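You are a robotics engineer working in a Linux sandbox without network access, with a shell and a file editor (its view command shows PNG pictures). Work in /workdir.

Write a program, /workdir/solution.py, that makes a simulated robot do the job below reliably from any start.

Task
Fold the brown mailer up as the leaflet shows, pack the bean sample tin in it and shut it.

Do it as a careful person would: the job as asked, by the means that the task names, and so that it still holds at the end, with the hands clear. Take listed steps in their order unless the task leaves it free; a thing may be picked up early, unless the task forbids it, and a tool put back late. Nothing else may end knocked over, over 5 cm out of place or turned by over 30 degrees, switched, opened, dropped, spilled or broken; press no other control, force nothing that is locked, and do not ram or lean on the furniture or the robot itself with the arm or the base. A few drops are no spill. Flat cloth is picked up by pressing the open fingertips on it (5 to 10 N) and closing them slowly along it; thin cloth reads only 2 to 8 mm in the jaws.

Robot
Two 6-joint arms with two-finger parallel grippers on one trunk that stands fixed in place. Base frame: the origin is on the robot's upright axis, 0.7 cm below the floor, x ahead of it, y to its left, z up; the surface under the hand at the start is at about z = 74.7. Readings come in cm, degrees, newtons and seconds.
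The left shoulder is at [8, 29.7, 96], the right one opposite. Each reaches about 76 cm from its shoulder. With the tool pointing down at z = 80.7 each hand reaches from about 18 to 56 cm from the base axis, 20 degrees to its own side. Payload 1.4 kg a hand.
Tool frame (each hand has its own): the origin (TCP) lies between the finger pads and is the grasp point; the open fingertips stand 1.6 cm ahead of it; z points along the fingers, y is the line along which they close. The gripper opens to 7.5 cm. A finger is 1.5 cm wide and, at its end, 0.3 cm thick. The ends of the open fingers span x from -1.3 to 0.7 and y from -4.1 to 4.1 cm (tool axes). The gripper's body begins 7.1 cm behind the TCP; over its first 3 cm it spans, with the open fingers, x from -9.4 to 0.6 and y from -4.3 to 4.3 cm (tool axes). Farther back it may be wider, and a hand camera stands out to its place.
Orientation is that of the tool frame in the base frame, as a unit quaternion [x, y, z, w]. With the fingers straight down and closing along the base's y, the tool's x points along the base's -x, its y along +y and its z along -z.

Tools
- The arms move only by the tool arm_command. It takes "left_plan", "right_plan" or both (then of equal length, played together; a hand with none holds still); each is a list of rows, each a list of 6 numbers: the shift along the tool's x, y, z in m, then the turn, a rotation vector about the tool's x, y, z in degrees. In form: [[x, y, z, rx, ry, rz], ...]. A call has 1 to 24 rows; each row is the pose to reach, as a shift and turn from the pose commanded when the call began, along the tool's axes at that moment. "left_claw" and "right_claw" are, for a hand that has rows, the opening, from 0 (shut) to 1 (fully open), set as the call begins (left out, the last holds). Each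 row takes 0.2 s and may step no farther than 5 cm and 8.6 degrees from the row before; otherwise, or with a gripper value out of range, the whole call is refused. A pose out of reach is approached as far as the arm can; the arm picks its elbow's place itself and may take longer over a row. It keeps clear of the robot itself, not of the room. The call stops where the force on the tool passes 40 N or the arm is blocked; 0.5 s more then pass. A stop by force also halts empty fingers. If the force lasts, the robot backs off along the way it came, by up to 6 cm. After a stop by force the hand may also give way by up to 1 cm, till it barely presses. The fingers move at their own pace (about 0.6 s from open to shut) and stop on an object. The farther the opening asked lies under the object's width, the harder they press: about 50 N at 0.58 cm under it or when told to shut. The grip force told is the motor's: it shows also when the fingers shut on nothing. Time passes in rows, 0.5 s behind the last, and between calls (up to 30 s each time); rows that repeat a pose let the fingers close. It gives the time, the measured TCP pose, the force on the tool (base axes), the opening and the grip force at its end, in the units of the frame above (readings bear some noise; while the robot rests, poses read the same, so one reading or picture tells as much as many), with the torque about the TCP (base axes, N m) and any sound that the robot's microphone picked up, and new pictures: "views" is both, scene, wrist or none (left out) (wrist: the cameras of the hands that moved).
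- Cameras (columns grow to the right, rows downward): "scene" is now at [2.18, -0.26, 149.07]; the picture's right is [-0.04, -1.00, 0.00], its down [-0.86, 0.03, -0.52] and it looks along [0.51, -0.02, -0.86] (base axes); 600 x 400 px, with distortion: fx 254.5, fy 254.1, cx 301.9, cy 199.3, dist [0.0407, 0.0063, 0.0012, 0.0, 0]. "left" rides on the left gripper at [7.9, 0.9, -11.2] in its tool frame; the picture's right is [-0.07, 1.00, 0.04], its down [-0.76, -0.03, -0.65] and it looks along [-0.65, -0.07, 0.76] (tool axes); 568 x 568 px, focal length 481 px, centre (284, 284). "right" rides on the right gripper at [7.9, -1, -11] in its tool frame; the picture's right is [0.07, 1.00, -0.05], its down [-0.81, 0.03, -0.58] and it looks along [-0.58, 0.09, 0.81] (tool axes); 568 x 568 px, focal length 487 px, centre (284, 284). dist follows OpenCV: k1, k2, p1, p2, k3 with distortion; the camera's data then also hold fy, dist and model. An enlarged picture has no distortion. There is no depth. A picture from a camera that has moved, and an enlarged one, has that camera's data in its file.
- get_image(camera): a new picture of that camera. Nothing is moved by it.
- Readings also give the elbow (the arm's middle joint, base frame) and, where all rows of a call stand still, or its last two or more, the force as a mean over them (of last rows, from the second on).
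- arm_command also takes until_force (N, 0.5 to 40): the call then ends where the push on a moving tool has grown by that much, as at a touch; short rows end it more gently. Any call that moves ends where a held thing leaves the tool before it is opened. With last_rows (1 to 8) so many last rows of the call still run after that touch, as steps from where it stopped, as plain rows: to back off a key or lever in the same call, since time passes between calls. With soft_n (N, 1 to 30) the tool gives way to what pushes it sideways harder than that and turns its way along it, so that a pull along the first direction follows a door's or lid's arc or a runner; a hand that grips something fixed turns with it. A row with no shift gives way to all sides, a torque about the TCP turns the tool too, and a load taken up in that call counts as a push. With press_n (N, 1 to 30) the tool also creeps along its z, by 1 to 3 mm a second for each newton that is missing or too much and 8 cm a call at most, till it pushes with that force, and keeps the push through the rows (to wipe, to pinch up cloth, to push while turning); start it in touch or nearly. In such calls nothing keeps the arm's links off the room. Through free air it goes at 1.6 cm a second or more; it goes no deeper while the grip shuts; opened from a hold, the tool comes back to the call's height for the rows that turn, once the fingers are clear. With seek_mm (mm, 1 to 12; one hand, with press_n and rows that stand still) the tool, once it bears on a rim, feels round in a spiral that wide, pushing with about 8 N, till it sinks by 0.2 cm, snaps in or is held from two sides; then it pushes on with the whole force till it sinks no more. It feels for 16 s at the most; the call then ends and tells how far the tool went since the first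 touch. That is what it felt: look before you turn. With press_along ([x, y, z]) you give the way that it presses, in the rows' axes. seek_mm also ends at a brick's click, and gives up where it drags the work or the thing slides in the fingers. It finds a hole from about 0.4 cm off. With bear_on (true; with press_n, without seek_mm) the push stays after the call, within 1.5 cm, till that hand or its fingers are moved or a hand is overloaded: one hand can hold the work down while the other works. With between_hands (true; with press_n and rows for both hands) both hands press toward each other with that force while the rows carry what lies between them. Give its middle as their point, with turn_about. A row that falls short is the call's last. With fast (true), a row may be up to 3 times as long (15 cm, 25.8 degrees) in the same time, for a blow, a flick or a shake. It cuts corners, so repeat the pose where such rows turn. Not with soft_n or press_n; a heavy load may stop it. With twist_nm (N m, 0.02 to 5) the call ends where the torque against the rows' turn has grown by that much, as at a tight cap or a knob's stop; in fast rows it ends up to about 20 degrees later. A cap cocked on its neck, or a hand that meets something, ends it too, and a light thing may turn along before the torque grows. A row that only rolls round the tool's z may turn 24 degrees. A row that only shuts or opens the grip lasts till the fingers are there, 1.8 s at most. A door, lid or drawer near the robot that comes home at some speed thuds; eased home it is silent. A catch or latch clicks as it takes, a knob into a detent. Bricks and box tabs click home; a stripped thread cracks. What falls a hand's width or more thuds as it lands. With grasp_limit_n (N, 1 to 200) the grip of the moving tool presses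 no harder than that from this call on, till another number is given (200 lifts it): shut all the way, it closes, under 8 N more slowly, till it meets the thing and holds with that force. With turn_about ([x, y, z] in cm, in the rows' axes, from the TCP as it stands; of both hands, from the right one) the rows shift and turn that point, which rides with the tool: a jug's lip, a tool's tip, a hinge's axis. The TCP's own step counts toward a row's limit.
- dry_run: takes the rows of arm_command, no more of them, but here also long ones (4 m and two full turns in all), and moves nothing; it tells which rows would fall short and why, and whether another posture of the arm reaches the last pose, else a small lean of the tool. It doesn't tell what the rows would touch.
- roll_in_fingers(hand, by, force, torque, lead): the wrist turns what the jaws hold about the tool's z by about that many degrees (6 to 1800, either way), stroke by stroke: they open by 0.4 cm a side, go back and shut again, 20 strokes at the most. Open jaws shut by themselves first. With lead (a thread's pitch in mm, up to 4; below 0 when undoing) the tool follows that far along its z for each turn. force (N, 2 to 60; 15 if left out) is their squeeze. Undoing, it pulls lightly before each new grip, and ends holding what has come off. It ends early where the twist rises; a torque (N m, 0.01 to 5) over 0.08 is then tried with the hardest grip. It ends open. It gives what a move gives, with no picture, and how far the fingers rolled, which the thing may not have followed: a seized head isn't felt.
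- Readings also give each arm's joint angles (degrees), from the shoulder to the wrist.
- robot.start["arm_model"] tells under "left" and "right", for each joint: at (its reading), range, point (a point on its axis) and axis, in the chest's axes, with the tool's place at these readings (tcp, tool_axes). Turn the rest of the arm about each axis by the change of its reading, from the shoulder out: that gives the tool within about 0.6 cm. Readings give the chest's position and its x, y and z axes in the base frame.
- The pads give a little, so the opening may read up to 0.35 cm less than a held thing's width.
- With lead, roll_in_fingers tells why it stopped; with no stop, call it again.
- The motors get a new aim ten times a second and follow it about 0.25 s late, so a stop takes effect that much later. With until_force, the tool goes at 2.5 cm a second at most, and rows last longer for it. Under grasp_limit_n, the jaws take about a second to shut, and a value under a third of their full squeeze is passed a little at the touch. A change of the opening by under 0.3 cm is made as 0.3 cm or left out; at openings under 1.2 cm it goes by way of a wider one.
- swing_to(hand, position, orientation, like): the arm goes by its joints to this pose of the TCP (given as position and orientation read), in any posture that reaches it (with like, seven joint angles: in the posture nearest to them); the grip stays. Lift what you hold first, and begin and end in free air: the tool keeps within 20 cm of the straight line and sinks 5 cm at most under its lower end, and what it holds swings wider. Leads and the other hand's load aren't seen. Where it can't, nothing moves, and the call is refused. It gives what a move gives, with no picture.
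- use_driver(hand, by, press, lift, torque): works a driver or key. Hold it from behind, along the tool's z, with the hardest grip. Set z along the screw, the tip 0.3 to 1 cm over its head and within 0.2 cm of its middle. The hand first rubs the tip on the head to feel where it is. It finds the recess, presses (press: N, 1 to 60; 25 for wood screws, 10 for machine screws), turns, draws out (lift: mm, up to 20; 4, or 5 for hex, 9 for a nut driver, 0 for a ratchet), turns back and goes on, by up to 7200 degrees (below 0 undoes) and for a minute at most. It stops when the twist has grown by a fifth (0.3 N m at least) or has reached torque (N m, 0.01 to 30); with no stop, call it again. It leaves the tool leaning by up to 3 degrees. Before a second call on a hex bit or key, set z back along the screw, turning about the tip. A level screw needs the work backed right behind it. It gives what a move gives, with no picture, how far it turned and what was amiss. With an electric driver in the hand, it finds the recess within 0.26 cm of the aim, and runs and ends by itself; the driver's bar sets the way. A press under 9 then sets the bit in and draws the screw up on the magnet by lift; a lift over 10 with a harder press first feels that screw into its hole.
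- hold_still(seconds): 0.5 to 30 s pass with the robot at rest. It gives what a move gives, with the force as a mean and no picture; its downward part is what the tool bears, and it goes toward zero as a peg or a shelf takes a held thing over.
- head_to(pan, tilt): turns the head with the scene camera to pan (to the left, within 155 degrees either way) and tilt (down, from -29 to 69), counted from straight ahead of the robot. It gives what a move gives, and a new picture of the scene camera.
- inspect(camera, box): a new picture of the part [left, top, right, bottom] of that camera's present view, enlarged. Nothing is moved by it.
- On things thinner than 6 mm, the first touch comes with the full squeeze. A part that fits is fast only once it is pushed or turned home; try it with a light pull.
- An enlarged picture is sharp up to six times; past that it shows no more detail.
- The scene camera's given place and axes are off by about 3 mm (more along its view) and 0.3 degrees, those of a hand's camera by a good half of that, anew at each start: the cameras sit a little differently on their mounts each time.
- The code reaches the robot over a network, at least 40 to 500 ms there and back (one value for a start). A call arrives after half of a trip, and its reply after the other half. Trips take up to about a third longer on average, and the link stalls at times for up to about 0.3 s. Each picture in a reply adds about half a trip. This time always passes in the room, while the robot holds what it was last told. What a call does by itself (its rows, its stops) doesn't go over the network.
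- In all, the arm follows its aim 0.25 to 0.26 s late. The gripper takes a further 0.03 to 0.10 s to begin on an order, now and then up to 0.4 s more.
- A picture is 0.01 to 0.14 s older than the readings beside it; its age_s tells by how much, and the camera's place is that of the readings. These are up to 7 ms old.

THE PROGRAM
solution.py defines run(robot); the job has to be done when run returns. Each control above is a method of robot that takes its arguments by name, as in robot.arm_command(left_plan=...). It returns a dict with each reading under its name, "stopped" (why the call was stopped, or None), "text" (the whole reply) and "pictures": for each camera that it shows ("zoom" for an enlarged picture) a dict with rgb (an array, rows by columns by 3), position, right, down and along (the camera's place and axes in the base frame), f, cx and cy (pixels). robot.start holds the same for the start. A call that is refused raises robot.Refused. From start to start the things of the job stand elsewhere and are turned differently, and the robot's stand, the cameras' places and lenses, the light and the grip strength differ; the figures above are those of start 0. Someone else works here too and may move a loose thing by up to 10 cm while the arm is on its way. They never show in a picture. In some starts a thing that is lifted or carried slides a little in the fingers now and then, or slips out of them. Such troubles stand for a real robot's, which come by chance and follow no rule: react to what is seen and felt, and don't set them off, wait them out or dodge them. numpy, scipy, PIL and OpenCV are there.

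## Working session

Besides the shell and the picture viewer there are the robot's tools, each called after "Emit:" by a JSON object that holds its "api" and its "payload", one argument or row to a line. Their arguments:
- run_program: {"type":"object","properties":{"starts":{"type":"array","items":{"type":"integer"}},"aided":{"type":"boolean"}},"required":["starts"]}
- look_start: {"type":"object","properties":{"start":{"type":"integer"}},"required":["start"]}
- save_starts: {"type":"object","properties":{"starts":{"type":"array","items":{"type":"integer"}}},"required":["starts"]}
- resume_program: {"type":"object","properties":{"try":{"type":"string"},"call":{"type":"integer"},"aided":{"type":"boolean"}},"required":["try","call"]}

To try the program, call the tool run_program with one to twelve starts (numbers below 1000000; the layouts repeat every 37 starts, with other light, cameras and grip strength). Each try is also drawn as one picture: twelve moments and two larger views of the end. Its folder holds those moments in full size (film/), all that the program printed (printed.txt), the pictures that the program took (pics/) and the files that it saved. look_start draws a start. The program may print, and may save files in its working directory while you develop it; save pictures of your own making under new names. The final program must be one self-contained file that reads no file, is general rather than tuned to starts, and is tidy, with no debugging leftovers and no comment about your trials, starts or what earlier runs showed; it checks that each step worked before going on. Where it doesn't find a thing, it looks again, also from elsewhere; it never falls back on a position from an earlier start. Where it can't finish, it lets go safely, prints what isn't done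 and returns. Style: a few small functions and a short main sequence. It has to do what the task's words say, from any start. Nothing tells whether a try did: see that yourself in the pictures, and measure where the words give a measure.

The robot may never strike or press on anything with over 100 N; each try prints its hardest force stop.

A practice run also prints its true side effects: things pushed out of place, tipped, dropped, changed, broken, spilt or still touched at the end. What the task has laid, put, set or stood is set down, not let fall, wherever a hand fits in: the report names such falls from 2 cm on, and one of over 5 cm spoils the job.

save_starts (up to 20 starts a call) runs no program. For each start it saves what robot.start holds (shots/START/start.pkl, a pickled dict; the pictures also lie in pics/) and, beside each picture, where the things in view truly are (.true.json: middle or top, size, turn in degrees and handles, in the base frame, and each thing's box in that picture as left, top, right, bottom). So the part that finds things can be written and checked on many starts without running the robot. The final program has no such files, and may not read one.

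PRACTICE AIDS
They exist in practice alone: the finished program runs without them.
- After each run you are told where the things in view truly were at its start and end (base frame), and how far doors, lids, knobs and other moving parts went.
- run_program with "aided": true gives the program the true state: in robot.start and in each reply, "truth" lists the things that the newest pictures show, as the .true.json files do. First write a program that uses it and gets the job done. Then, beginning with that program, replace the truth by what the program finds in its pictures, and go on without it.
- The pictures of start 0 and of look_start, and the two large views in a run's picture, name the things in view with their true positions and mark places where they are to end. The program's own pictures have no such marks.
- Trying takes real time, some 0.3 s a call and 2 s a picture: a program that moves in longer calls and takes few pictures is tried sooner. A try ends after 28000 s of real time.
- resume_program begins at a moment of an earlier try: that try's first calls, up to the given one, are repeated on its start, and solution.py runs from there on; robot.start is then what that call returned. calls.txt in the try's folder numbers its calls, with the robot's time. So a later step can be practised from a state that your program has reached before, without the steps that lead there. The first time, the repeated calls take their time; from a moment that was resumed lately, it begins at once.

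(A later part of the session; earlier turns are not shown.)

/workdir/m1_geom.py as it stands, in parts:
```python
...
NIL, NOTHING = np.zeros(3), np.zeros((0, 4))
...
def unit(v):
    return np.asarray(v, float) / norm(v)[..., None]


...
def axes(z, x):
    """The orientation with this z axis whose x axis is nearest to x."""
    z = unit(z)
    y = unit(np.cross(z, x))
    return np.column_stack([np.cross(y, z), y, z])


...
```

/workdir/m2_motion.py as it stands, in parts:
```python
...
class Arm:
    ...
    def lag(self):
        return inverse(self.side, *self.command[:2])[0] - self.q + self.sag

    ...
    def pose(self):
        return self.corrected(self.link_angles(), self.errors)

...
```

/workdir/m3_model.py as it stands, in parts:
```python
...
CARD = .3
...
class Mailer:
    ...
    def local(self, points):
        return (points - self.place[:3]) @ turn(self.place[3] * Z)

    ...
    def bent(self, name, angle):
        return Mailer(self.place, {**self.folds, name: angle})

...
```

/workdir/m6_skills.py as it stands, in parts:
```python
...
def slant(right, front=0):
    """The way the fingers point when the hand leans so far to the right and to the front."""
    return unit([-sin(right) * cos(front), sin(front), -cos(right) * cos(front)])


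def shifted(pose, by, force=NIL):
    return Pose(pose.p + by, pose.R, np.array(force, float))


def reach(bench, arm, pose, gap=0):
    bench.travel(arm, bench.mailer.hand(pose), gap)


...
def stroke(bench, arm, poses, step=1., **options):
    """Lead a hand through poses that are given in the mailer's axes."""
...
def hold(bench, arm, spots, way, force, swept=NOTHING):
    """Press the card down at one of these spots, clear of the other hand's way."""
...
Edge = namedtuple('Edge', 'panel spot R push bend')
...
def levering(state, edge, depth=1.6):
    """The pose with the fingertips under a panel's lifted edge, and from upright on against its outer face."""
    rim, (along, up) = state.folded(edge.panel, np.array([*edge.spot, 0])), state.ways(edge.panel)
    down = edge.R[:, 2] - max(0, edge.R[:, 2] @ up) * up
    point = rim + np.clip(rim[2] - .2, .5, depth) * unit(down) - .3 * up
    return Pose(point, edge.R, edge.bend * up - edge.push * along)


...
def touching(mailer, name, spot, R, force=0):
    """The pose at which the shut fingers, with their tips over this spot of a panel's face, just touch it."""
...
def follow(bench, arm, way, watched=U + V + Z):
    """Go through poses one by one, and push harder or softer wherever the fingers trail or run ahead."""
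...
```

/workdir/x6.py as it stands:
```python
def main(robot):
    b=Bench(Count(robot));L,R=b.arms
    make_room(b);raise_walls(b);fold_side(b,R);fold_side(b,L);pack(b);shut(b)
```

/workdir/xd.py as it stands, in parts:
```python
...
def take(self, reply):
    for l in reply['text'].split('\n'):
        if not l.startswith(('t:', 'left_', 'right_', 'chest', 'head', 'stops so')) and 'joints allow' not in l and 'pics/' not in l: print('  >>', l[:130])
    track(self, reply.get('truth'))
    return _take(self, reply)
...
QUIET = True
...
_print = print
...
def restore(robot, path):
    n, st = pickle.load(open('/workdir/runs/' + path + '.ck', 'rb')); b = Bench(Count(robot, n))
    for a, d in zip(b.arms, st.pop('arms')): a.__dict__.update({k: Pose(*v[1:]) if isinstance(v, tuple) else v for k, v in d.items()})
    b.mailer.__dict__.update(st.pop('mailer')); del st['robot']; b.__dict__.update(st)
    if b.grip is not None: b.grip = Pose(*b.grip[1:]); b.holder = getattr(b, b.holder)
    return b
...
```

```bash
cd /workdir && cat > x7.py <<'E'
def main(robot):
    global QUIET
    b=restore(robot,'069_start13/c265');L,R=b.arms;m=b.mailer
    def ang(): return round(b.tf['front'],1)
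    def way(a,f=0): return touching(m.bent('front',a),'front',(-5,-11.6,0),axes(slant(-20,np.interp(a,[30,60,90],[55,42,20])),-U),f)[0]
    hold(b,R,[(5,0)],[way(60),way(90,6)],24)
    def lever(angle):
        lean = slant(np.interp(angle, [60, 100], [-20, -30]), np.interp(angle, [30, 80], [16, 0]))
        return Edge('front', (-5, -12.9), axes(lean, -U), 0, 5)
    W=[levering(m.bent('front',a),lever(a)) for a in (35,50,65,80,88)];W=[shifted(p,NIL,p.force*k) for p,k in zip(W,(0,0,.4,.8,1))]
    reach(b,L,shifted(W[0],2*Z-2*V));stroke(b,L,W[:1]);_print('start',ang())
    for dwell in (0,0,0,5,30,30,0):
        stroke(b,L,W);top=ang()
        if dwell: b.take(b.robot.hold_still(seconds=dwell))
        t2=ang();stroke(b,L,W[::-1]);r=ang();b.take(b.robot.hold_still(seconds=5))
        _print('dwell',dwell,'top',top,t2,'rest',r,ang())
    for k in range(3): b.take(b.robot.hold_still(seconds=30));_print(ang(),end=' ')
    # stiffness: fixed command, angle reached
    for f in (0,1,2,3,4,5,6,8,6,4,2,0):
        stroke(b,L,[shifted(W[3],NIL,f*unit(W[3].force))]);_print('\nf',f,ang(),m.local(L.pose().p)-W[3].p,'lag',L.lag(),end='')
    stroke(b,L,W[2::-1]+[shifted(W[0],5*Z-V)]);_print('rest',ang())
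    for a in (40,30,20,10):
        P=[touching(m.bent('front',x),'front',(-5,-11.8,CARD),axes(slant(-20,0),-U),0)[0] for x in np.linspace(ang()+12,a,5)]
        stroke(b,L,[shifted(P[0],2*Z)]+P);follow(b,L,P[-1:]*2);t=ang();stroke(b,L,P[::-1]+[shifted(P[0],2*Z)]);_print('down to',t,'rest',ang())
E
./mk x7.py
```

```text
(no output)
```

Emit:
{"api": "resume_program", "payload": {
  "try": "069_start13",
  "call": 265,
  "aided": true
}}

```text
start 13: the program ran to its end; ended at 952 s after 63 calls; force stops 0; side effects: roast box is still touched; picture: runs/070_start13/film.png
truly, at the start (base frame, cm): brown mailer middle [37.8, 7.5, 74.4], turned -59.0 degrees; bean sample tin middle [61.8, -21.2, 75.9], turned -91.0 degrees; brown mailer inside top [38.2, 7.7, 74.5], turned -59.0 degrees; brown mailer left outer wall middle [30.6, 19.5, 74.4], turned to 0.0 degrees (shut 90.0, open 0.0); brown mailer left front ear middle [22.6, 14.1, 74.4], turned to -0.0 degrees (shut 90.0, open 0.0); brown mailer left wall top middle [28.8, 22.5, 74.4], turned to 0.0 degrees (shut 90.0, open 0.0); brown mailer front wall middle [29.4, 2.5, 74.4], turned to 0.0 degrees (shut 90.0, open 0.0); brown mailer left inner wall middle [27.0, 25.4, 74.4], turned to 0.0 degrees (shut 90.0, open 0.0); brown mailer left back ear middle [39.1, 24.0, 74.4], turned to 0.0 degrees (shut 90.0, open 0.0); brown mailer back wall middle [46.2, 12.6, 74.4], turned to -0.0 degrees (shut 90.0, open 0.0); brown mailer right outer wall middle [45.1, -4.5, 74.4], turned to 0.0 degrees (shut 90.0, open 0.0); brown mailer left lid wing middle [48.4, 28.0, 74.4], turned to 0.0 degrees (shut 90.0, open 0.0); brown mailer right front ear middle [36.5, -9.0, 74.4], turned to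 -0.0 degrees (shut 90.0, open 0.0); brown mailer lid middle [54.5, 17.5, 74.4], turned to -0.0 degrees (shut 90.0, open 0.0); brown mailer right back ear middle [53.1, 1.0, 74.4], turned to 0.0 degrees (shut 90.0, open 0.0); brown mailer right wall top middle [46.9, -7.5, 74.4], turned to 0.0 degrees (shut 90.0, open 0.0)
truly, at the end (base frame, cm): brown mailer middle [39.9, 0.8, 74.4], turned -87.0 degrees; bean sample tin middle [49.9, -32.2, 75.9], turned -92.0 degrees; brown mailer inside top [40.3, 0.9, 74.5], turned -87.0 degrees; brown mailer front wall middle [30.4, 0.3, 75.7], turned to 24.1 degrees (shut 90.0, open 0.0); brown mailer left front ear middle [30.4, 13.3, 77.2], turned to 35.3 degrees (shut 90.0, open 0.0); brown mailer right outer wall middle [40.6, -13.1, 74.4], turned to 0.0 degrees (shut 90.0, open 0.0); brown mailer back wall middle [49.7, 1.4, 74.4], turned to 0.0 degrees (shut 90.0, open 0.0); brown mailer right wall top middle [40.8, -16.6, 74.4], turned to 0.1 degrees (shut 90.0, open 0.0); brown mailer right back ear middle [50.3, -12.1, 74.4], turned to 0.1 degrees (shut 90.0, open 0.0); brown mailer right front ear middle [31.2, -13.2, 75.6], turned to 0.0 degrees (shut 90.0, open 0.0); brown mailer left outer wall middle [39.1, 14.8, 74.4], turned to -0.0 degrees (shut 90.0, open 0.0); brown mailer right inner wall middle [41.0, -20.1, 74.4], turned to -0.0 degrees (shut 90.0, open 0.0); brown mailer left wall top middle [38.9, 18.3, 74.4], turned to 0.0 degrees (shut 90.0, open 0.0); brown mailer left inner wall middle [38.7, 21.7, 74.4], turned to -0.0 degrees (shut 90.0, open 0.0); brown mailer lid middle [59.3, 1.9, 74.4], turned to -0.0 degrees (shut 90.0, open 0.0); brown mailer right lid wing middle [60.1, -10.1, 74.4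], turned to 0.1 degrees (shut 90.0, open 0.0)
truly, parts that move: brown mailer left outer wall turns from 90 (shut) to 0 (open) degrees: 0 at the start, 0 to 0 on the way, -0 at the end; brown mailer left front ear turns from 90 (shut) to 0 (open) degrees: -0 at the start, -0 to 67.5 on the way, 35.3 at the end; brown mailer left wall top turns from 90 (shut) to 0 (open) degrees: 0 at the start, 0 to 0 on the way, 0 at the end; brown mailer front wall turns from 90 (shut) to 0 (open) degrees: 0 at the start, 0 to 93.5 on the way, 24.1 at the end; brown mailer left inner wall turns from 90 (shut) to 0 (open) degrees: 0 at the start, 0 to 0 on the way, -0 at the end; brown mailer left back ear turns from 90 (shut) to 0 (open) degrees: 0 at the start, 0 to 0.1 on the way, 0 at the end; brown mailer back wall turns from 90 (shut) to 0 (open) degrees: -0 at the start, -0 to -0 on the way, 0 at the end; brown mailer right outer wall turns from 90 (shut) to 0 (open) degrees: 0 at the start, 0 to 0.1 on the way, 0 at the end
start 49.1
dwell 0 top 93.3 93.3 rest 51.4 51.4
dwell 0 top 93.3 93.3 rest 52.6 52.6
dwell 0 top 93.3 93.3 rest 53.2 53.2
dwell 5 top 93.3 93.3 rest 54.0 54.0
dwell 30 top 93.3 93.4 rest 54.1 54.1
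dwell 30 top 93.4 93.4 rest 54.2 54.2
dwell 0 top 93.5 93.5 rest 54.2 54.2
54.2 54.2 54.2 
f 0 73.3 [-0.1 -0.8 -0.3] lag [-0.8  1.1 -1.3  0.8 -0.7 -1.5]
f 1 74.0 [-0.3 -0.7 -0.2] lag [-0.8 -1.6 -1.3 -3.8  2.1 -1.4]
f 2 74.4 [-0.3 -0.7 -0.2] lag [-0.7 -0.5 -0.7 -4.   2.4 -1. ]
f 3 77.9 [-0.3 -0.3 -0.2] lag [-0.8 -0.6 -0.8 -4.9  2.4 -1.2]
f 4 85.5 [-0.3  0.6 -0.1] lag [-0.6 -0.7 -1.2 -4.4  2.2 -1.5]
f 5 88.8 [-0.3  1.  -0.1] lag [-0.8 -0.9 -1.4 -5.   2.1 -1.5]
f 6 92.5 [-0.3  1.5 -0. ] lag [-0.8 -1.  -1.6 -5.3  2.3 -1.6]
f 8 93.4 [-0.4  1.6 -0. ] lag [-1.1 -1.3 -2.2 -8.   4.1 -2.1]
f 6 93.4 [-0.2  1.5  0. ] lag [-0.7 -0.7 -1.3 -2.9  1.  -1.5]
f 4 93.3 [-0.1  1.5  0. ] lag [-0.4 -0.4 -0.8 -0.8 -0.2 -1. ]
f 2 86.7 [ 0.   0.7 -0. ] lag [-0.2 -0.2 -0.2  0.3 -0.1 -0.4]
f 0 76.1 [ 0.  -0.6 -0.1] lag [-0.1  0.1  0.2  0.8 -0.1  0.2]rest 54.2
down to 38.8 rest 43.0
down to 30.9 rest 43.0
down to 19.8 rest 35.4
down to 8.4 rest 24.1
END 914s
```

```bash
cd /workdir; T=1 W=130 ./ft 069 13 '## 337' 'LOOK 8' | tail -n +17;  T=1 W=130 ./ft 069 13 '## 488' 'LOOK'
```

```text
 376 ~ x[1.3 .9 1.8] l tip [-7.7 .2 12.5] err [.3 .1 .2] m46 back=118 lid=5 
 379 ~ x[.3 .5 .9] l tip [-7.7 -.8 10.9] err [.3 .2 .4] m49 back=125 lid=5 
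 380 ~ x[.4 .4 1.1] l tip [-8.1 -1.5 8.6] err [-.1 .1 -.2] m52 back=125 lid=5 
 384 ~ x[.6 -1.8 0] l tip [-8.1 -1.6 7.3] err [-.1 .4 .2] m54 back=139 lid=8 RbackE=-6 LbackE=-6 
 386 ~ x[.2 -1.8 -.9] l tip [-7.8 -2.1 5.9] err [.2 0 .5] m57 back=143 lid=15 RbackE=-14 LbackE=-14 LfrontE=18 Lwing=42 
 387 ~ x[0 -1.9 -1.2] l tip [-7.7 -2.5 4.3] err [.3 .1 .3] m58 front=42 back=143 lid=32 RbackE=-18 LbackE=-18 LfrontE=-4 Lwing=25 
 short .32 short .30 short .30 390 top l tip [-7.8 -2.5 4.2] err [.2 .1 .3] m58 front=42 back=143 lid=32 RbackE=-20 LbackE=-20 Lfr
 LOOK 7 moved [0 0 0] back=88 lid=16 RbackE=-8 LbackE=-8 LfrontE=8 Lwing=38 
## 396 right back ear 843s
 plan right back ear [1.5 1.1 .7 .5 .6 .6 .3 .3 .3 .2 .3 .5 .5 .6 1.6] [(45, 0, -40), (45, 15, -20), (30, 45, -20)]
 hold [-7 -2] [.5 .4 -.8] [.8 -.6 .1] -20 1.0
 402 ~ x[0 .2 0] r tip [13.8 9.7 2] err [-.1 -.2 -0] m40 
 403 ~ x[.1 .1 .1] r tip [14.5 8.7 2] err [-.1 .1 -.1] m43 
 404 ~ x[.2 .5 .2] r tip [14.8 6.7 1.9] err [0 -.5 -.2] m43 RbackE=12 
 405 ~ x[.2 .6 .4] r tip [14.8 5.8 2] err [0 -.2 -.2] m43 RbackE=22 
 407 ~ x[.5 1.5 .5] r tip [14.3 4.7 2.1] err [-.2 -.5 -.1] m47 RbackE=38 
 408 ~ x[.5 1.2 .4] r tip [14 4.6 2.3] err [0 .4 .1] m48 RbackE=41 
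 409 ~ x[.5 .8 .3] r tip [13.3 3.9 2.3] err [0 .5 0] m48 RbackE=57 
 410 ~ x[.7 .9 .3] r tip [12.1 2.7 2.3] err [-.3 -.1 .1] m32 RbackE=77 
 411 ~ x[.8 .6 0] r tip [11.3 2.8 2.5] err [-.1 .3 .3] m31 RbackE=88 
 415 ~ x[.8 -1.5 -.7] r tip [10.3 2.8 2.4] err [0 .4 .2] m31 RbackE=101 
 419 ~ x[2.2 1.7 1.3] r tip [8.8 1.6 2.2] err [-.6 -1 -.1] m17 back=69 RbackE=92 
 423 ~ x[1.1 -1.4 -1.4] r tip [8.8 3.9 2.6] err [.4 .9 .3] m16 MOVED [.5 0 0 2.1] back=64 RbackE=56 
 426 ~ x[.4 -1 .5] r tip [7.9 3.5 1.7] err [.2 0 -.5] m16 MOVED [.5 0 0 2.1] back=64 RbackE=56 
 429 ~ x[1.1 -2.5 -.7] r tip [6.7 4.7 2.4] err [-.2 .5 .3] m16 MOVED [.5 0 0 2.1] back=64 RbackE=56 
 432 ~ x[.4 -1.8 1.1] r tip [6.6 5.1 1.6] err [.2 -.1 -.5] m20 MOVED [.5 0 0 2.1] back=64 RbackE=56 
 short .11 432 top r tip [6.6 5.1 1.6] err [.2 -.1 -.5] m20 MOVED [.5 0 0 2.1] back=64 RbackE=56 
 LOOK 8 moved [.5 0 2.1] RbackE=52 
## 488 right front ear 1117s
 plan right front ear [.8 .5 .4 .4 .3 .2 .2 .2 .2 .2 .2 .8 2.1 2.4] [(0, 30, 60), (45, 30, 0), (45, -15, 20)]
 491 ~ x[0 .3 .2] r tip [14.4 -9.1 3.6] err [0 -.4 -.2] m22 
 492 ~ x[.2 .1 -0] r tip [14.5 -7.1 4] err [-.3 .4 .2] m23 
 493 ~ x[0 -.3 -.1] r tip [15.1 -5.8 3.9] err [.3 .4 .1] m18 RfrontE=14 
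 496 ~ x[.6 -1.7 -1] r tip [14.4 -4.7 4.1] err [-.2 .5 .3] m21 RfrontE=28 
 500 ~ x[.7 .7 .5] r tip [13.9 -4.6 3.7] err [-.2 -.4 -.2] m19 RfrontE=33 
 504 ~ x[.4 -1.4 -.4] r tip [13.4 -2.8 4] err [.1 .6 .2] m18 RfrontE=56 
 507 ~ x[.9 .1 .6] r tip [12.2 -3.2 3.6] err [-.3 -.4 -.2] m19 RfrontE=69 
 511 ~ x[2.6 -1 -1.1] r tip [11.1 -2.2 4.3] err [-.4 .3 .5] m30 RfrontE=38 
 515 ~ x[1.7 -3 -1.2] r tip [10.8 -1.6 3.8] err [.3 .7 0] m28 RfrontE=38 
 519 ~ x[2.1 .2 .6] r tip [9.4 -4.1 3.3] err [-.1 -1.6 -.5] m43 RfrontE=28 
 520 ~ x[2.1 .6 .4] r tip [8.4 -3.3 4] err [-.1 -.5 .2] m44 RfrontE=28 
 522 ~ x[2.1 1.5 .5] r tip [7.7 -3.8 3.8] err [0 -.5 -0] m42 RfrontE=28 
 523 ~ x[2.1 1.3 .5] r tip [7 -3.9 3.8] err [0 .2 0] m41 RfrontE=28 
 524 ~ x[1.9 1.5 .5] r tip [6.8 -5.2 3.8] err [.2 -.3 -0] m41 RfrontE=28 
 short -.22 524 top r tip [6.8 -5.2 3.8] err [.2 -.3 -0] m41 RfrontE=28 
 LOOK 11 moved [0 0 0] 
```

```bash
cd /workdir && ls && wc -l m*.py x6.py xd.py
```

```text
dev.py
dl.py
fake.py
ft
lay.pkl
lay2.pkl
lg.py
lib1.py
m1_geom.py
m2_motion.py
m3_model.py
m4_vision.py
m4_wision.py
m5_bench.py
m6_skills.py
m6_tidy.py
m7_steps.py
m8_shut.py
m9_main.py
mk
mo.py
model0.py
mont.py
old
pics
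rec.pkl
runs
sh.py
shots
solution.py
start0
sub.py
t1.py
t2.py
t3.py
tv.py
x1.py
x2.py
x3.py
x4.py
x5.py
x6.py
x7.py
xd.py
  147 m1_geom.py
  151 m2_motion.py
  127 m3_model.py
  214 m4_vision.py
   89 m4_wision.py
  138 m5_bench.py
  251 m6_skills.py
  117 m6_tidy.py
  214 m7_steps.py
   95 m8_shut.py
  128 m9_main.py
    8 mo.py
   27 model0.py
   17 mont.py
    3 x6.py
  107 xd.py
 1833 total
```

```bash
cd /workdir && cat m1_geom.py m2_motion.py m3_model.py
```

```text
"""Fold the brown mailer as its leaflet shows, pack the bean sample tin and shut it.

Lengths are in cm, angles in degrees, forces in N. A hand's position is that of its fingertips.
The mailer's own axes: U to its right, V towards its lid, Z up, from the table under its middle.
"""
import re
from collections import namedtuple
from itertools import product

import cv2
import numpy as np
from scipy.ndimage import map_coordinates
from scipy.optimize import least_squares
from scipy.spatial import ConvexHull
from scipy.spatial.distance import cdist
from scipy.spatial.transform import Rotation

U, V, Z = np.eye(3)
NIL, NOTHING = np.zeros(3), np.zeros((0, 4))
Pose = namedtuple('Pose', 'p R force', defaults=[NIL])


class Failed(Exception):
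    """A step could not be done."""


# ---------------------------------------------------------------- geometry

def sin(a):
    return np.sin(np.radians(a))


def cos(a):
    return np.cos(np.radians(a))


def atan(y, x):
    return np.degrees(np.arctan2(y, x))


def norm(v):
    return np.linalg.norm(v, axis=-1)


def unit(v):
    return np.asarray(v, float) / norm(v)[..., None]


def turn(vector):
    return cv2.Rodrigues(np.radians(np.asarray(vector, float)))[0]


def turn_of(R):
    return Rotation.from_matrix(R).as_rotvec(degrees=True)


def axes(z, x):
    """The orientation with this z axis whose x axis is nearest to x."""
    z = unit(z)
    y = unit(np.cross(z, x))
    return np.column_stack([np.cross(y, z), y, z])


def between(a, b, count):
    """So many even steps from pose a to pose b, without a itself."""
    swing = turn_of(a.R.T @ b.R)
    return [Pose(a.p + k * (b.p - a.p), a.R @ turn(k * swing), a.force + k * (b.force - a.force))
            for k in np.arange(1, count + 1) / count]


def step_count(a, b, shift, angle):
    return int(max(norm(b.p - a.p) / shift, norm(turn_of(a.R.T @ b.R)) / angle, norm(b.force - a.force) / 4)) + 1


# ---------------------------------------------------------------- the arms

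UPPER_ARM, FOREARM, WRIST, ELBOW_BEND = 26.4, 25.22, 7.39, 14.1
TOOL = np.array([4.4, 0, 18.4])
TCP_TO_TIP = 1.6
MOUNT_FRONT, MOUNT_TOP, MOUNT_SHADOW = 15.5, 89.3, 22
JOINT_LOW = np.array([-148, -88, 2, -88, 2, -118])
JOINT_HIGH = np.array([173, 118, 175, 88, 178, 118])


def shoulder(side):
    return np.array([6, 30 * side, 96.])


def inverse(side, p, R):
    """Joint angles for a pose, and how far they are from the nearest limit."""
    d = p - R @ TOOL - shoulder(side)
    heading = atan(d[1], d[0])
    out, across, _ = turn(heading * Z).T
    pitch = atan(R[:, 2] @ out, R[2, 2]) % 360
    yaw = np.degrees(np.arcsin(np.clip(R[:, 2] @ across, -1, 1)))
    r, h = d @ out - 2 - WRIST * sin(pitch), d[2] - WRIST * cos(pitch)
    fold = (r * r + h * h - UPPER_ARM ** 2 - FOREARM ** 2) / (2 * UPPER_ARM * FOREARM)
    elbow = np.degrees(np.arccos(np.clip(fold, -1, 1)))
    lift = atan(r, h) - atan(FOREARM * sin(elbow), UPPER_ARM + FOREARM * cos(elbow))
    x = cos(pitch) * out - sin(pitch) * Z
    q = np.array([-side * heading, lift, elbow + ELBOW_BEND, pitch - lift - elbow - ELBOW_BEND,
                  90 + side * yaw, side * atan(x @ R[:, 1], x @ R[:, 0])])
    return q, min(*(q - JOINT_LOW), *(JOINT_HIGH - q), 5 * (UPPER_ARM + FOREARM - np.hypot(r, h)))


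def forward(side, q):
    """Position and orientation at these joint angles, with the joints' places and axes."""
    out, across, _ = turn(-side * q[0] * Z).T
    pitch = q[1:4].sum()
    slopes = np.array([90, q[1], q[1] + q[2] - ELBOW_BEND, pitch, pitch + 90])[:, None]
    links = sin(slopes) * out + cos(slopes) * Z
    places = shoulder(side) + np.cumsum([NIL, *links[:4] * [[2], [UPPER_ARM], [FOREARM], [WRIST]], NIL], 0)
    R = np.column_stack([links[4], across, links[3]]) @ turn(side * (90 - q[4]) * U) @ turn(-side * q[5] * Z)
    return (places[-1] + R @ TOOL, R, places,
            np.array([-side * Z, across, across, across, -side * links[4], -side * R[:, 2]]))


def hand_balls(gap):
    """Balls (x, y, z, radius) that make up a gripper and its camera, in the hand's axes."""
    finger = [(0, .15, .5, .5), (0, .3, 1.5, .6), (-1.3, .3, 1.5, .6), *((x, .45, 3, .75) for x in (-.1, -1.5, -2.8)),
              *((x, 1, 5, 1.1) for x in (-.5, -2.5, -4.6)), *((x, 1.4, 7, 1.5) for x in (-.8, -3.2, -5.6, -8))]
    return np.array([(x, s * (gap / 2 + y), -back, r) for s in (1, -1) for x, y, back, r in finger]
                    + [(x, y, -9.1, 1.9) for x in (-1, -4.4, -7.8) for y in (-3, 0, 3)]
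                    + [(-4.4, 0, -back, 3.1) for back in (12, 15, 18.4)]
                    + [(1, 0, -13.5, 1.3), (4, 0, -13.5, 1.3), (7.9, 0, -12.7, 2.5)])


SHUT_HAND = hand_balls(0)


def arm_balls(side, q, gap):
    p, R, places, spins = forward(side, q)
    hand = SHUT_HAND.copy()
    hand[:26, 1] += np.sign(hand[:26, 1]) * gap / 2
    hand[:, :3] = p + hand[:, :3] @ R.T
    limb = [*np.linspace(places[2], places[3], 6), places[4] + 5.5 * side * spins[4]]
    return np.vstack([hand, np.column_stack([limb, [6.5, 5, 4.5, 4.5, 4.5, 4.5, 3.8]])])


def ball_gap(some, others):
    return (cdist(some[:, :3], others[:, :3]) - some[:, 3:] - others[:, 3]).min(initial=99)



def mount_gap(balls):
    x, _, z, r = balls.T
    return min(np.hypot(np.maximum(x - MOUNT_FRONT, 0), np.maximum(z - MOUNT_TOP, 0)) - r) - 1.5

STIFFNESS = np.radians([80, 80, 80, 10, 10, 10]) * 100
FRICTION = np.array([.42, 1.65, 1.0, 1.4, 1.1, 1.0])
PLAY, FLEX = np.array([.16, .1, 0, .15, .22, .33]), .06
USUAL_ERRORS = -.45 * np.isin(np.arange(24), (8, 9))
ERROR_SPREAD = np.repeat([2.5, 2.5, .3, .3, .6, .2, .15, .2], 3)
MID_JOINTS = np.array([25, 35, 75, 65, 90, 0])


class Arm:
    """One soft arm: where it truly is, and what to command so that it gets to a pose."""

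    def __init__(self, name, side, reading):
        self.name, self.side = name, side
        self.errors, self.friction, self.sag = USUAL_ERRORS, FRICTION, np.zeros(6)
        self.load, self.views, self.unsure = NOTHING, [], False
        self.take(reading)
        self.command = self.read
        self.goal = self.pose()

    def take(self, reading):
        R = Rotation.from_quat(reading[self.name + '_orientation']).as_matrix()
        self.read = Pose(reading[self.name + '_position'] + TCP_TO_TIP * R[:, 2], R)
        self.gap = reading[self.name + '_finger_gap']
        self.q = inverse(self.side, *self.read[:2])[0]

    def dead_band(self, q):
        return self.friction * [1, np.clip(.6 + .65 * sin(q[1]), .5, 1.3), 1, 1, 1, 1]

    def lag(self):
        return inverse(self.side, *self.command[:2])[0] - self.q + self.sag

    def link_angles(self):
        free = np.clip(self.lag(), -FRICTION, FRICTION)
        return self.q - PLAY * free / FRICTION - FLEX * (self.lag() - free)

    def corrected(self, q, errors):
        """The true pose at these angles; errors are joint zeros, joint gains, the shoulder's shift and tilt."""
        p, R = forward(self.side, q + errors[:6] + errors[6:12] * (q - MID_JOINTS) / 50)[:2]
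        tilt = turn(errors[15:18])
        return Pose(tilt @ (p - shoulder(self.side)) + shoulder(self.side) + errors[12:15], tilt @ R)

    def pose(self):
        return self.corrected(self.link_angles(), self.errors)

    def angles_for(self, pose):
        back, root = turn(-self.errors[15:18]), shoulder(self.side)
        q, margin = inverse(self.side, back @ (pose.p - self.errors[12:15] - root) + root, back @ pose.R)
        return q - self.errors[:6] - self.errors[6:12] * (q - MID_JOINTS) / 50, margin

    def balls(self, pose, gap=None):
        load = np.column_stack([pose.p + self.load[:, :3] @ pose.R.T, self.load[:, 3]])
        return np.vstack([arm_balls(self.side, inverse(self.side, *pose[:2])[0], self.gap if gap is None else gap), load])

    def body(self):
        """The arm's balls where it is and where it is told to be."""
        return np.vstack([self.balls(self.pose()), self.balls(self.command)])

    def learn_friction(self, rests):
        """Fit each joint's friction and sag to how far it trailed its command at these rests."""
        bands = np.array([self.dead_band(q) * np.sign(lag) * (abs(lag) > .4 * self.dead_band(q)) for q, lag in rests])
        lags = np.array([lag for _, lag in rests]) * (bands != 0)
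        terms = [np.column_stack([band, band != 0]) for band in bands.T]
        scale, bias = np.transpose([np.linalg.solve(A.T @ A + np.eye(2), A.T @ extra)
                                    for A, extra in zip(terms, (lags - bands).T)])
        self.friction, self.sag = self.friction * (1 + scale), self.sag - bias

    def strain(self, q, force):
        p, _, places, spins = forward(self.side, q)
        return np.cross(spins, p - places) @ force / STIFFNESS

    def commands(self, path):
        """Poses to command along a path: each joint leads by its friction and by the force wanted."""
        last, way, found = None, np.zeros(6), []
        for pose in path:
            q = self.angles_for(pose)[0]
            strain = self.strain(q, pose.force)
            q = q + FLEX * strain
            way, last = way if last is None else np.clip(.7 * way + (q - last) / .08, -1, 1), q
            lead = way * self.dead_band(q) + strain
            found.append(Pose(*forward(self.side, q + lead + PLAY * np.clip(lead / FRICTION, -1, 1) - self.sag)[:2],
                              pose.force))
        return found

    def rows(self, commands):
        p, R, _ = self.command
        return [[*((R.T @ (c.p - TCP_TO_TIP * c.R[:, 2] - p) + TCP_TO_TIP * Z) / 100).tolist(),
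                 *turn_of(R.T @ c.R).tolist()] for c in commands]


def in_rows(aims):
    """The aims for one or both arms after the first, with steps between them no longer than a row may be."""
    rows = aims[:1]
    for aim in aims[1:]:
        count = max(step_count(a, b, 4.6, 8.4) for a, b in zip(rows[-1], aim))
        rows += zip(*(between(a, b, count) for a, b in zip(rows[-1], aim)))
    return rows[1:]


class Rig:
    """The robot with both arms."""

    def __init__(self, robot):
        self.robot = robot
        self.arms = self.left, self.right = Arm('left', 1, robot.start), Arm('right', -1, robot.start)
        self.reply = robot.start

    def take(self, reply):
        self.reply = reply
        for arm in self.arms:
            arm.take(reply)
        return reply

    def move(self, ways, step=2.5, gap=None, **options):
        """Lead each arm of ways through its poses, in step with the other. False if they were stopped."""
        paths = {arm: [arm.goal if arm.goal.force.any() else arm.pose()] for arm in ways}
        for k in range(max(map(len, ways.values()))):
            goals = {arm: way[min(k, len(way) - 1)] for arm, way in ways.items()}
            count = max(step_count(paths[arm][-1], goals[arm], step, 2 + 1.5 * step) for arm in ways)
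            for arm in ways:
                paths[arm] += between(paths[arm][-1], goals[arm], count)
                arm.goal = goals[arm]
        for path in paths.values():
            path.insert(-1, between(*path[-2:], 4)[2])
        aims = list(zip(*(arm.commands(paths[arm])[1:] for arm in ways)))
        if gap is not None:
            options[next(iter(ways)).name + '_claw'] = min(1., gap / 7.5)
        while aims:
            aims = in_rows([[arm.command for arm in ways]] + aims)
            if self.send(dict(zip(ways, zip(*aims[:24]))), options):
                aims = aims[24:]
            elif (slip := re.search(r'row (\d+).*left the tool', self.reply['text'])) and not any(len(arm.load) for arm in ways):
                aims = aims[int(slip[1]) - 1:]
            else:
                return False
        return True

    def send(self, commands, options):
        plans = {arm.name + '_plan': arm.rows(poses) for arm, poses in commands.items()}
        reply = self.take(self.robot.arm_command(**plans, **options))
        done = not reply['stopped'] and 'out of reach' not in reply['text']
        for arm, poses in commands.items():
            arm.command, arm.unsure = poses[-1] if done else arm.read, arm.unsure or not done
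        return done

    def swing(self, arm, pose):
        """Go to a pose in free air by the joints; after it the commanded pose is known for sure."""
        self.take(self.robot.swing_to(hand=arm.name, position=(pose.p - TCP_TO_TIP * pose.R[:, 2]).tolist(),
                                      orientation=Rotation.from_matrix(pose.R).as_quat().tolist()))
        arm.command, arm.goal, arm.unsure = pose, arm.pose(), False


# ---------------------------------------------------------------- the mailer

TABLE_GUESS = 74.2
TIN, LABEL = (12.5, 5.5, 3.4), (4.4, 7.5)
CARD = .3
HALF_WIDTH, HALF_DEPTH, WALL = 10.85, 6.65, 6.25
Panel = namedtuple('Panel', 'parent hinge out corners')


def make_panels():
    """Each panel of the flat blank: its parent, a point of its crease, the way it extends, its corners."""
    def both(half):
        return half + [(-u, v) for u, v in half[::-1]]

    ear = [(10.5, 6.95), (16.3, 6.95), (16.65, 7.3), (16.65, 11.15), (14.2, 12.48), (10.5, 12.73)]
    table = {
        'base': (None, NIL, NIL, both([(10.85, -6.65), (10.85, 6.65)])),
        'front': ('base', 6.65, -V, both([(.4, -11.93), (.85, -12.28), (1.05, -12.9), (10.5, -12.9), (10.5, -6.65)])),
        'back': ('base', 6.65, V, both([(10.5, 6.65), (10.5, 12.9)])),
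        'lid': ('back', 12.9, V, both([(9.7, 12.9), (9.7, 25.85)])),
        'tuck': ('lid', 25.85, V, both([(9.25, 25.85), (9.25, 29.3), (9.08, 30.2), (8.58, 30.93), (7.85, 31.43),
                                        (6.95, 31.6)]))}
    for side, s in (('right ', 1), ('left ', -1)):
        for name, (parent, crease, corners) in {
            'outer': ('base', 10.85, [(10.85, -6.65), (11.3, -6.8), (17.1, -6.8), (17.1, 6.8), (11.3, 6.8),
                                      (10.85, 6.65)]),
            'top': (side + 'outer', 17.1, [(17.1, -6.4), (17.8, -6.4), (17.8, 6.4), (17.1, 6.4)]),
            'inner': (side + 'top', 17.8, [(u, v) for v, u in both([(6.4, 17.8), (6.08, 23.85), (4.75, 23.85),
                                                                    (4.5, 24.15), (2.45, 24.15), (2.2, 23.85)])]),
            'back ear': ('back', 10.5, ear),
            'front ear': ('front', 10.5, [(u, -v) for u, v in ear]),
            'wing': ('lid', 9.7, [(9.7, 13.2), (10.6, 13.36), (11.5, 13.85), (12.4, 14.62), (13.3, 15.72),
                                  (14.2, 17.1), (15.05, 18.7), (15.05, 23.35), (9.7, 25.25)])}.items():
            table[side + name] = (parent, crease, s * U, [(s * u, v) for u, v in corners])
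    return {name: Panel(parent, crease * out + CARD / 2 * Z, out, np.array([(u, v, CARD / 2) for u, v in corners]))
            for name, (parent, crease, out, corners) in table.items()}


def rim_points(corners):
    return np.vstack([np.linspace(a, b, int(norm(b - a)) + 1, endpoint=False)
                      for a, b in zip(corners, np.roll(corners, -1, 0))])


def cover(corners):
    """Points spread over a panel and along its rim."""
    inside = [(u, v, CARD / 2) for u, v in product(np.arange(-24, 32, 1.2), repeat=2)
              if cv2.pointPolygonTest(np.float32(corners[:, :2]), (u, v), True) > .5]
    return np.array([*rim_points(corners), *inside])


PANELS = make_panels()
RIMS = {name: ConvexHull(panel.corners[:, :2]).equations for name, panel in PANELS.items()}
COVER = {name: cover(panel.corners) for name, panel in PANELS.items()}


def family(name):
    """A panel and all that hangs on it."""
    return [name] + [kin for child in PANELS if PANELS[child].parent == name for kin in family(child)]


class Mailer:
    """Where the mailer lies (x, y, the table's z, yaw) and how far each crease is folded."""

    def __init__(self, place, folds=None):
        self.place, self.folds = np.array(place, float), dict(folds or dict.fromkeys(PANELS, 0.))

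    def world(self, points):
        return self.place[:3] + points @ turn(self.place[3] * Z).T

    def local(self, points):
        return (points - self.place[:3]) @ turn(self.place[3] * Z)

    def hand(self, pose):
        R = turn(self.place[3] * Z)
        return Pose(self.world(pose.p), R @ pose.R, R @ pose.force)

    def folded(self, name, points):
        """Where points of a panel of the flat blank are now, in the mailer's axes."""
        while name != 'base':
            panel = PANELS[name]
            points = panel.hinge + (points - panel.hinge) @ turn(self.folds[name] * np.cross(panel.out, Z)).T
            name = panel.parent
        return points

    def frames(self):
        """How each panel is turned and shifted from its place in the flat blank."""
        found = {'base': (np.eye(3), NIL)}
        for name, (parent, hinge, out, _) in list(PANELS.items())[1:]:
            R, t = found[parent]
            turned = R @ turn(self.folds[name] * (out[1] * U - out[0] * V))
            found[name] = turned, t + (R - turned) @ hinge
        return map(np.array, zip(*found.values()))

    def bent(self, name, angle):
        return Mailer(self.place, {**self.folds, name: angle})

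    def ways(self, name):
        """The way a panel extends now, and the way it goes when it is folded further."""
        root, out, up = self.folded(name, np.array([NIL, PANELS[name].out, Z]))
        return out - root, up - root

    def angle_of(self, name, point):
        """How far a panel would have to be folded to pass through this point."""
        out, up = self.bent(name, 0).ways(name)
        arm = point - self.folded(name, PANELS[name].hinge)
        return (atan(arm @ up, arm @ out) + 90) % 360 - 90

    def swept(self, name, top):
        return np.vstack([self.bent(name, angle).balls(family(name)) for angle in np.arange(top, self.folds[name], -12)])

    def balls(self, names=PANELS):
        points = np.vstack([self.folded(name, COVER[name]) for name in names])
        points = self.world(points[points[:, 2] > CARD])
        return np.column_stack([points, np.full(len(points), CARD)])


    def footprint(self):
        points = self.world(np.vstack([self.folded(name, COVER[name][::2]) for name in PANELS]) * (U + V) + TIN[2] / 2 * Z)
        return np.column_stack([points, np.full(len(points), CARD)])


def tin_balls(place):
    if place is None:
        return NOTHING
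    points = np.array(list(product(np.linspace(-4.8, 4.8, 5), (-1.3, 1.3), [TIN[2] / 2])))
    return np.column_stack([place[:3] + points @ turn(place[3] * Z).T, np.full(len(points), 2.)])
```

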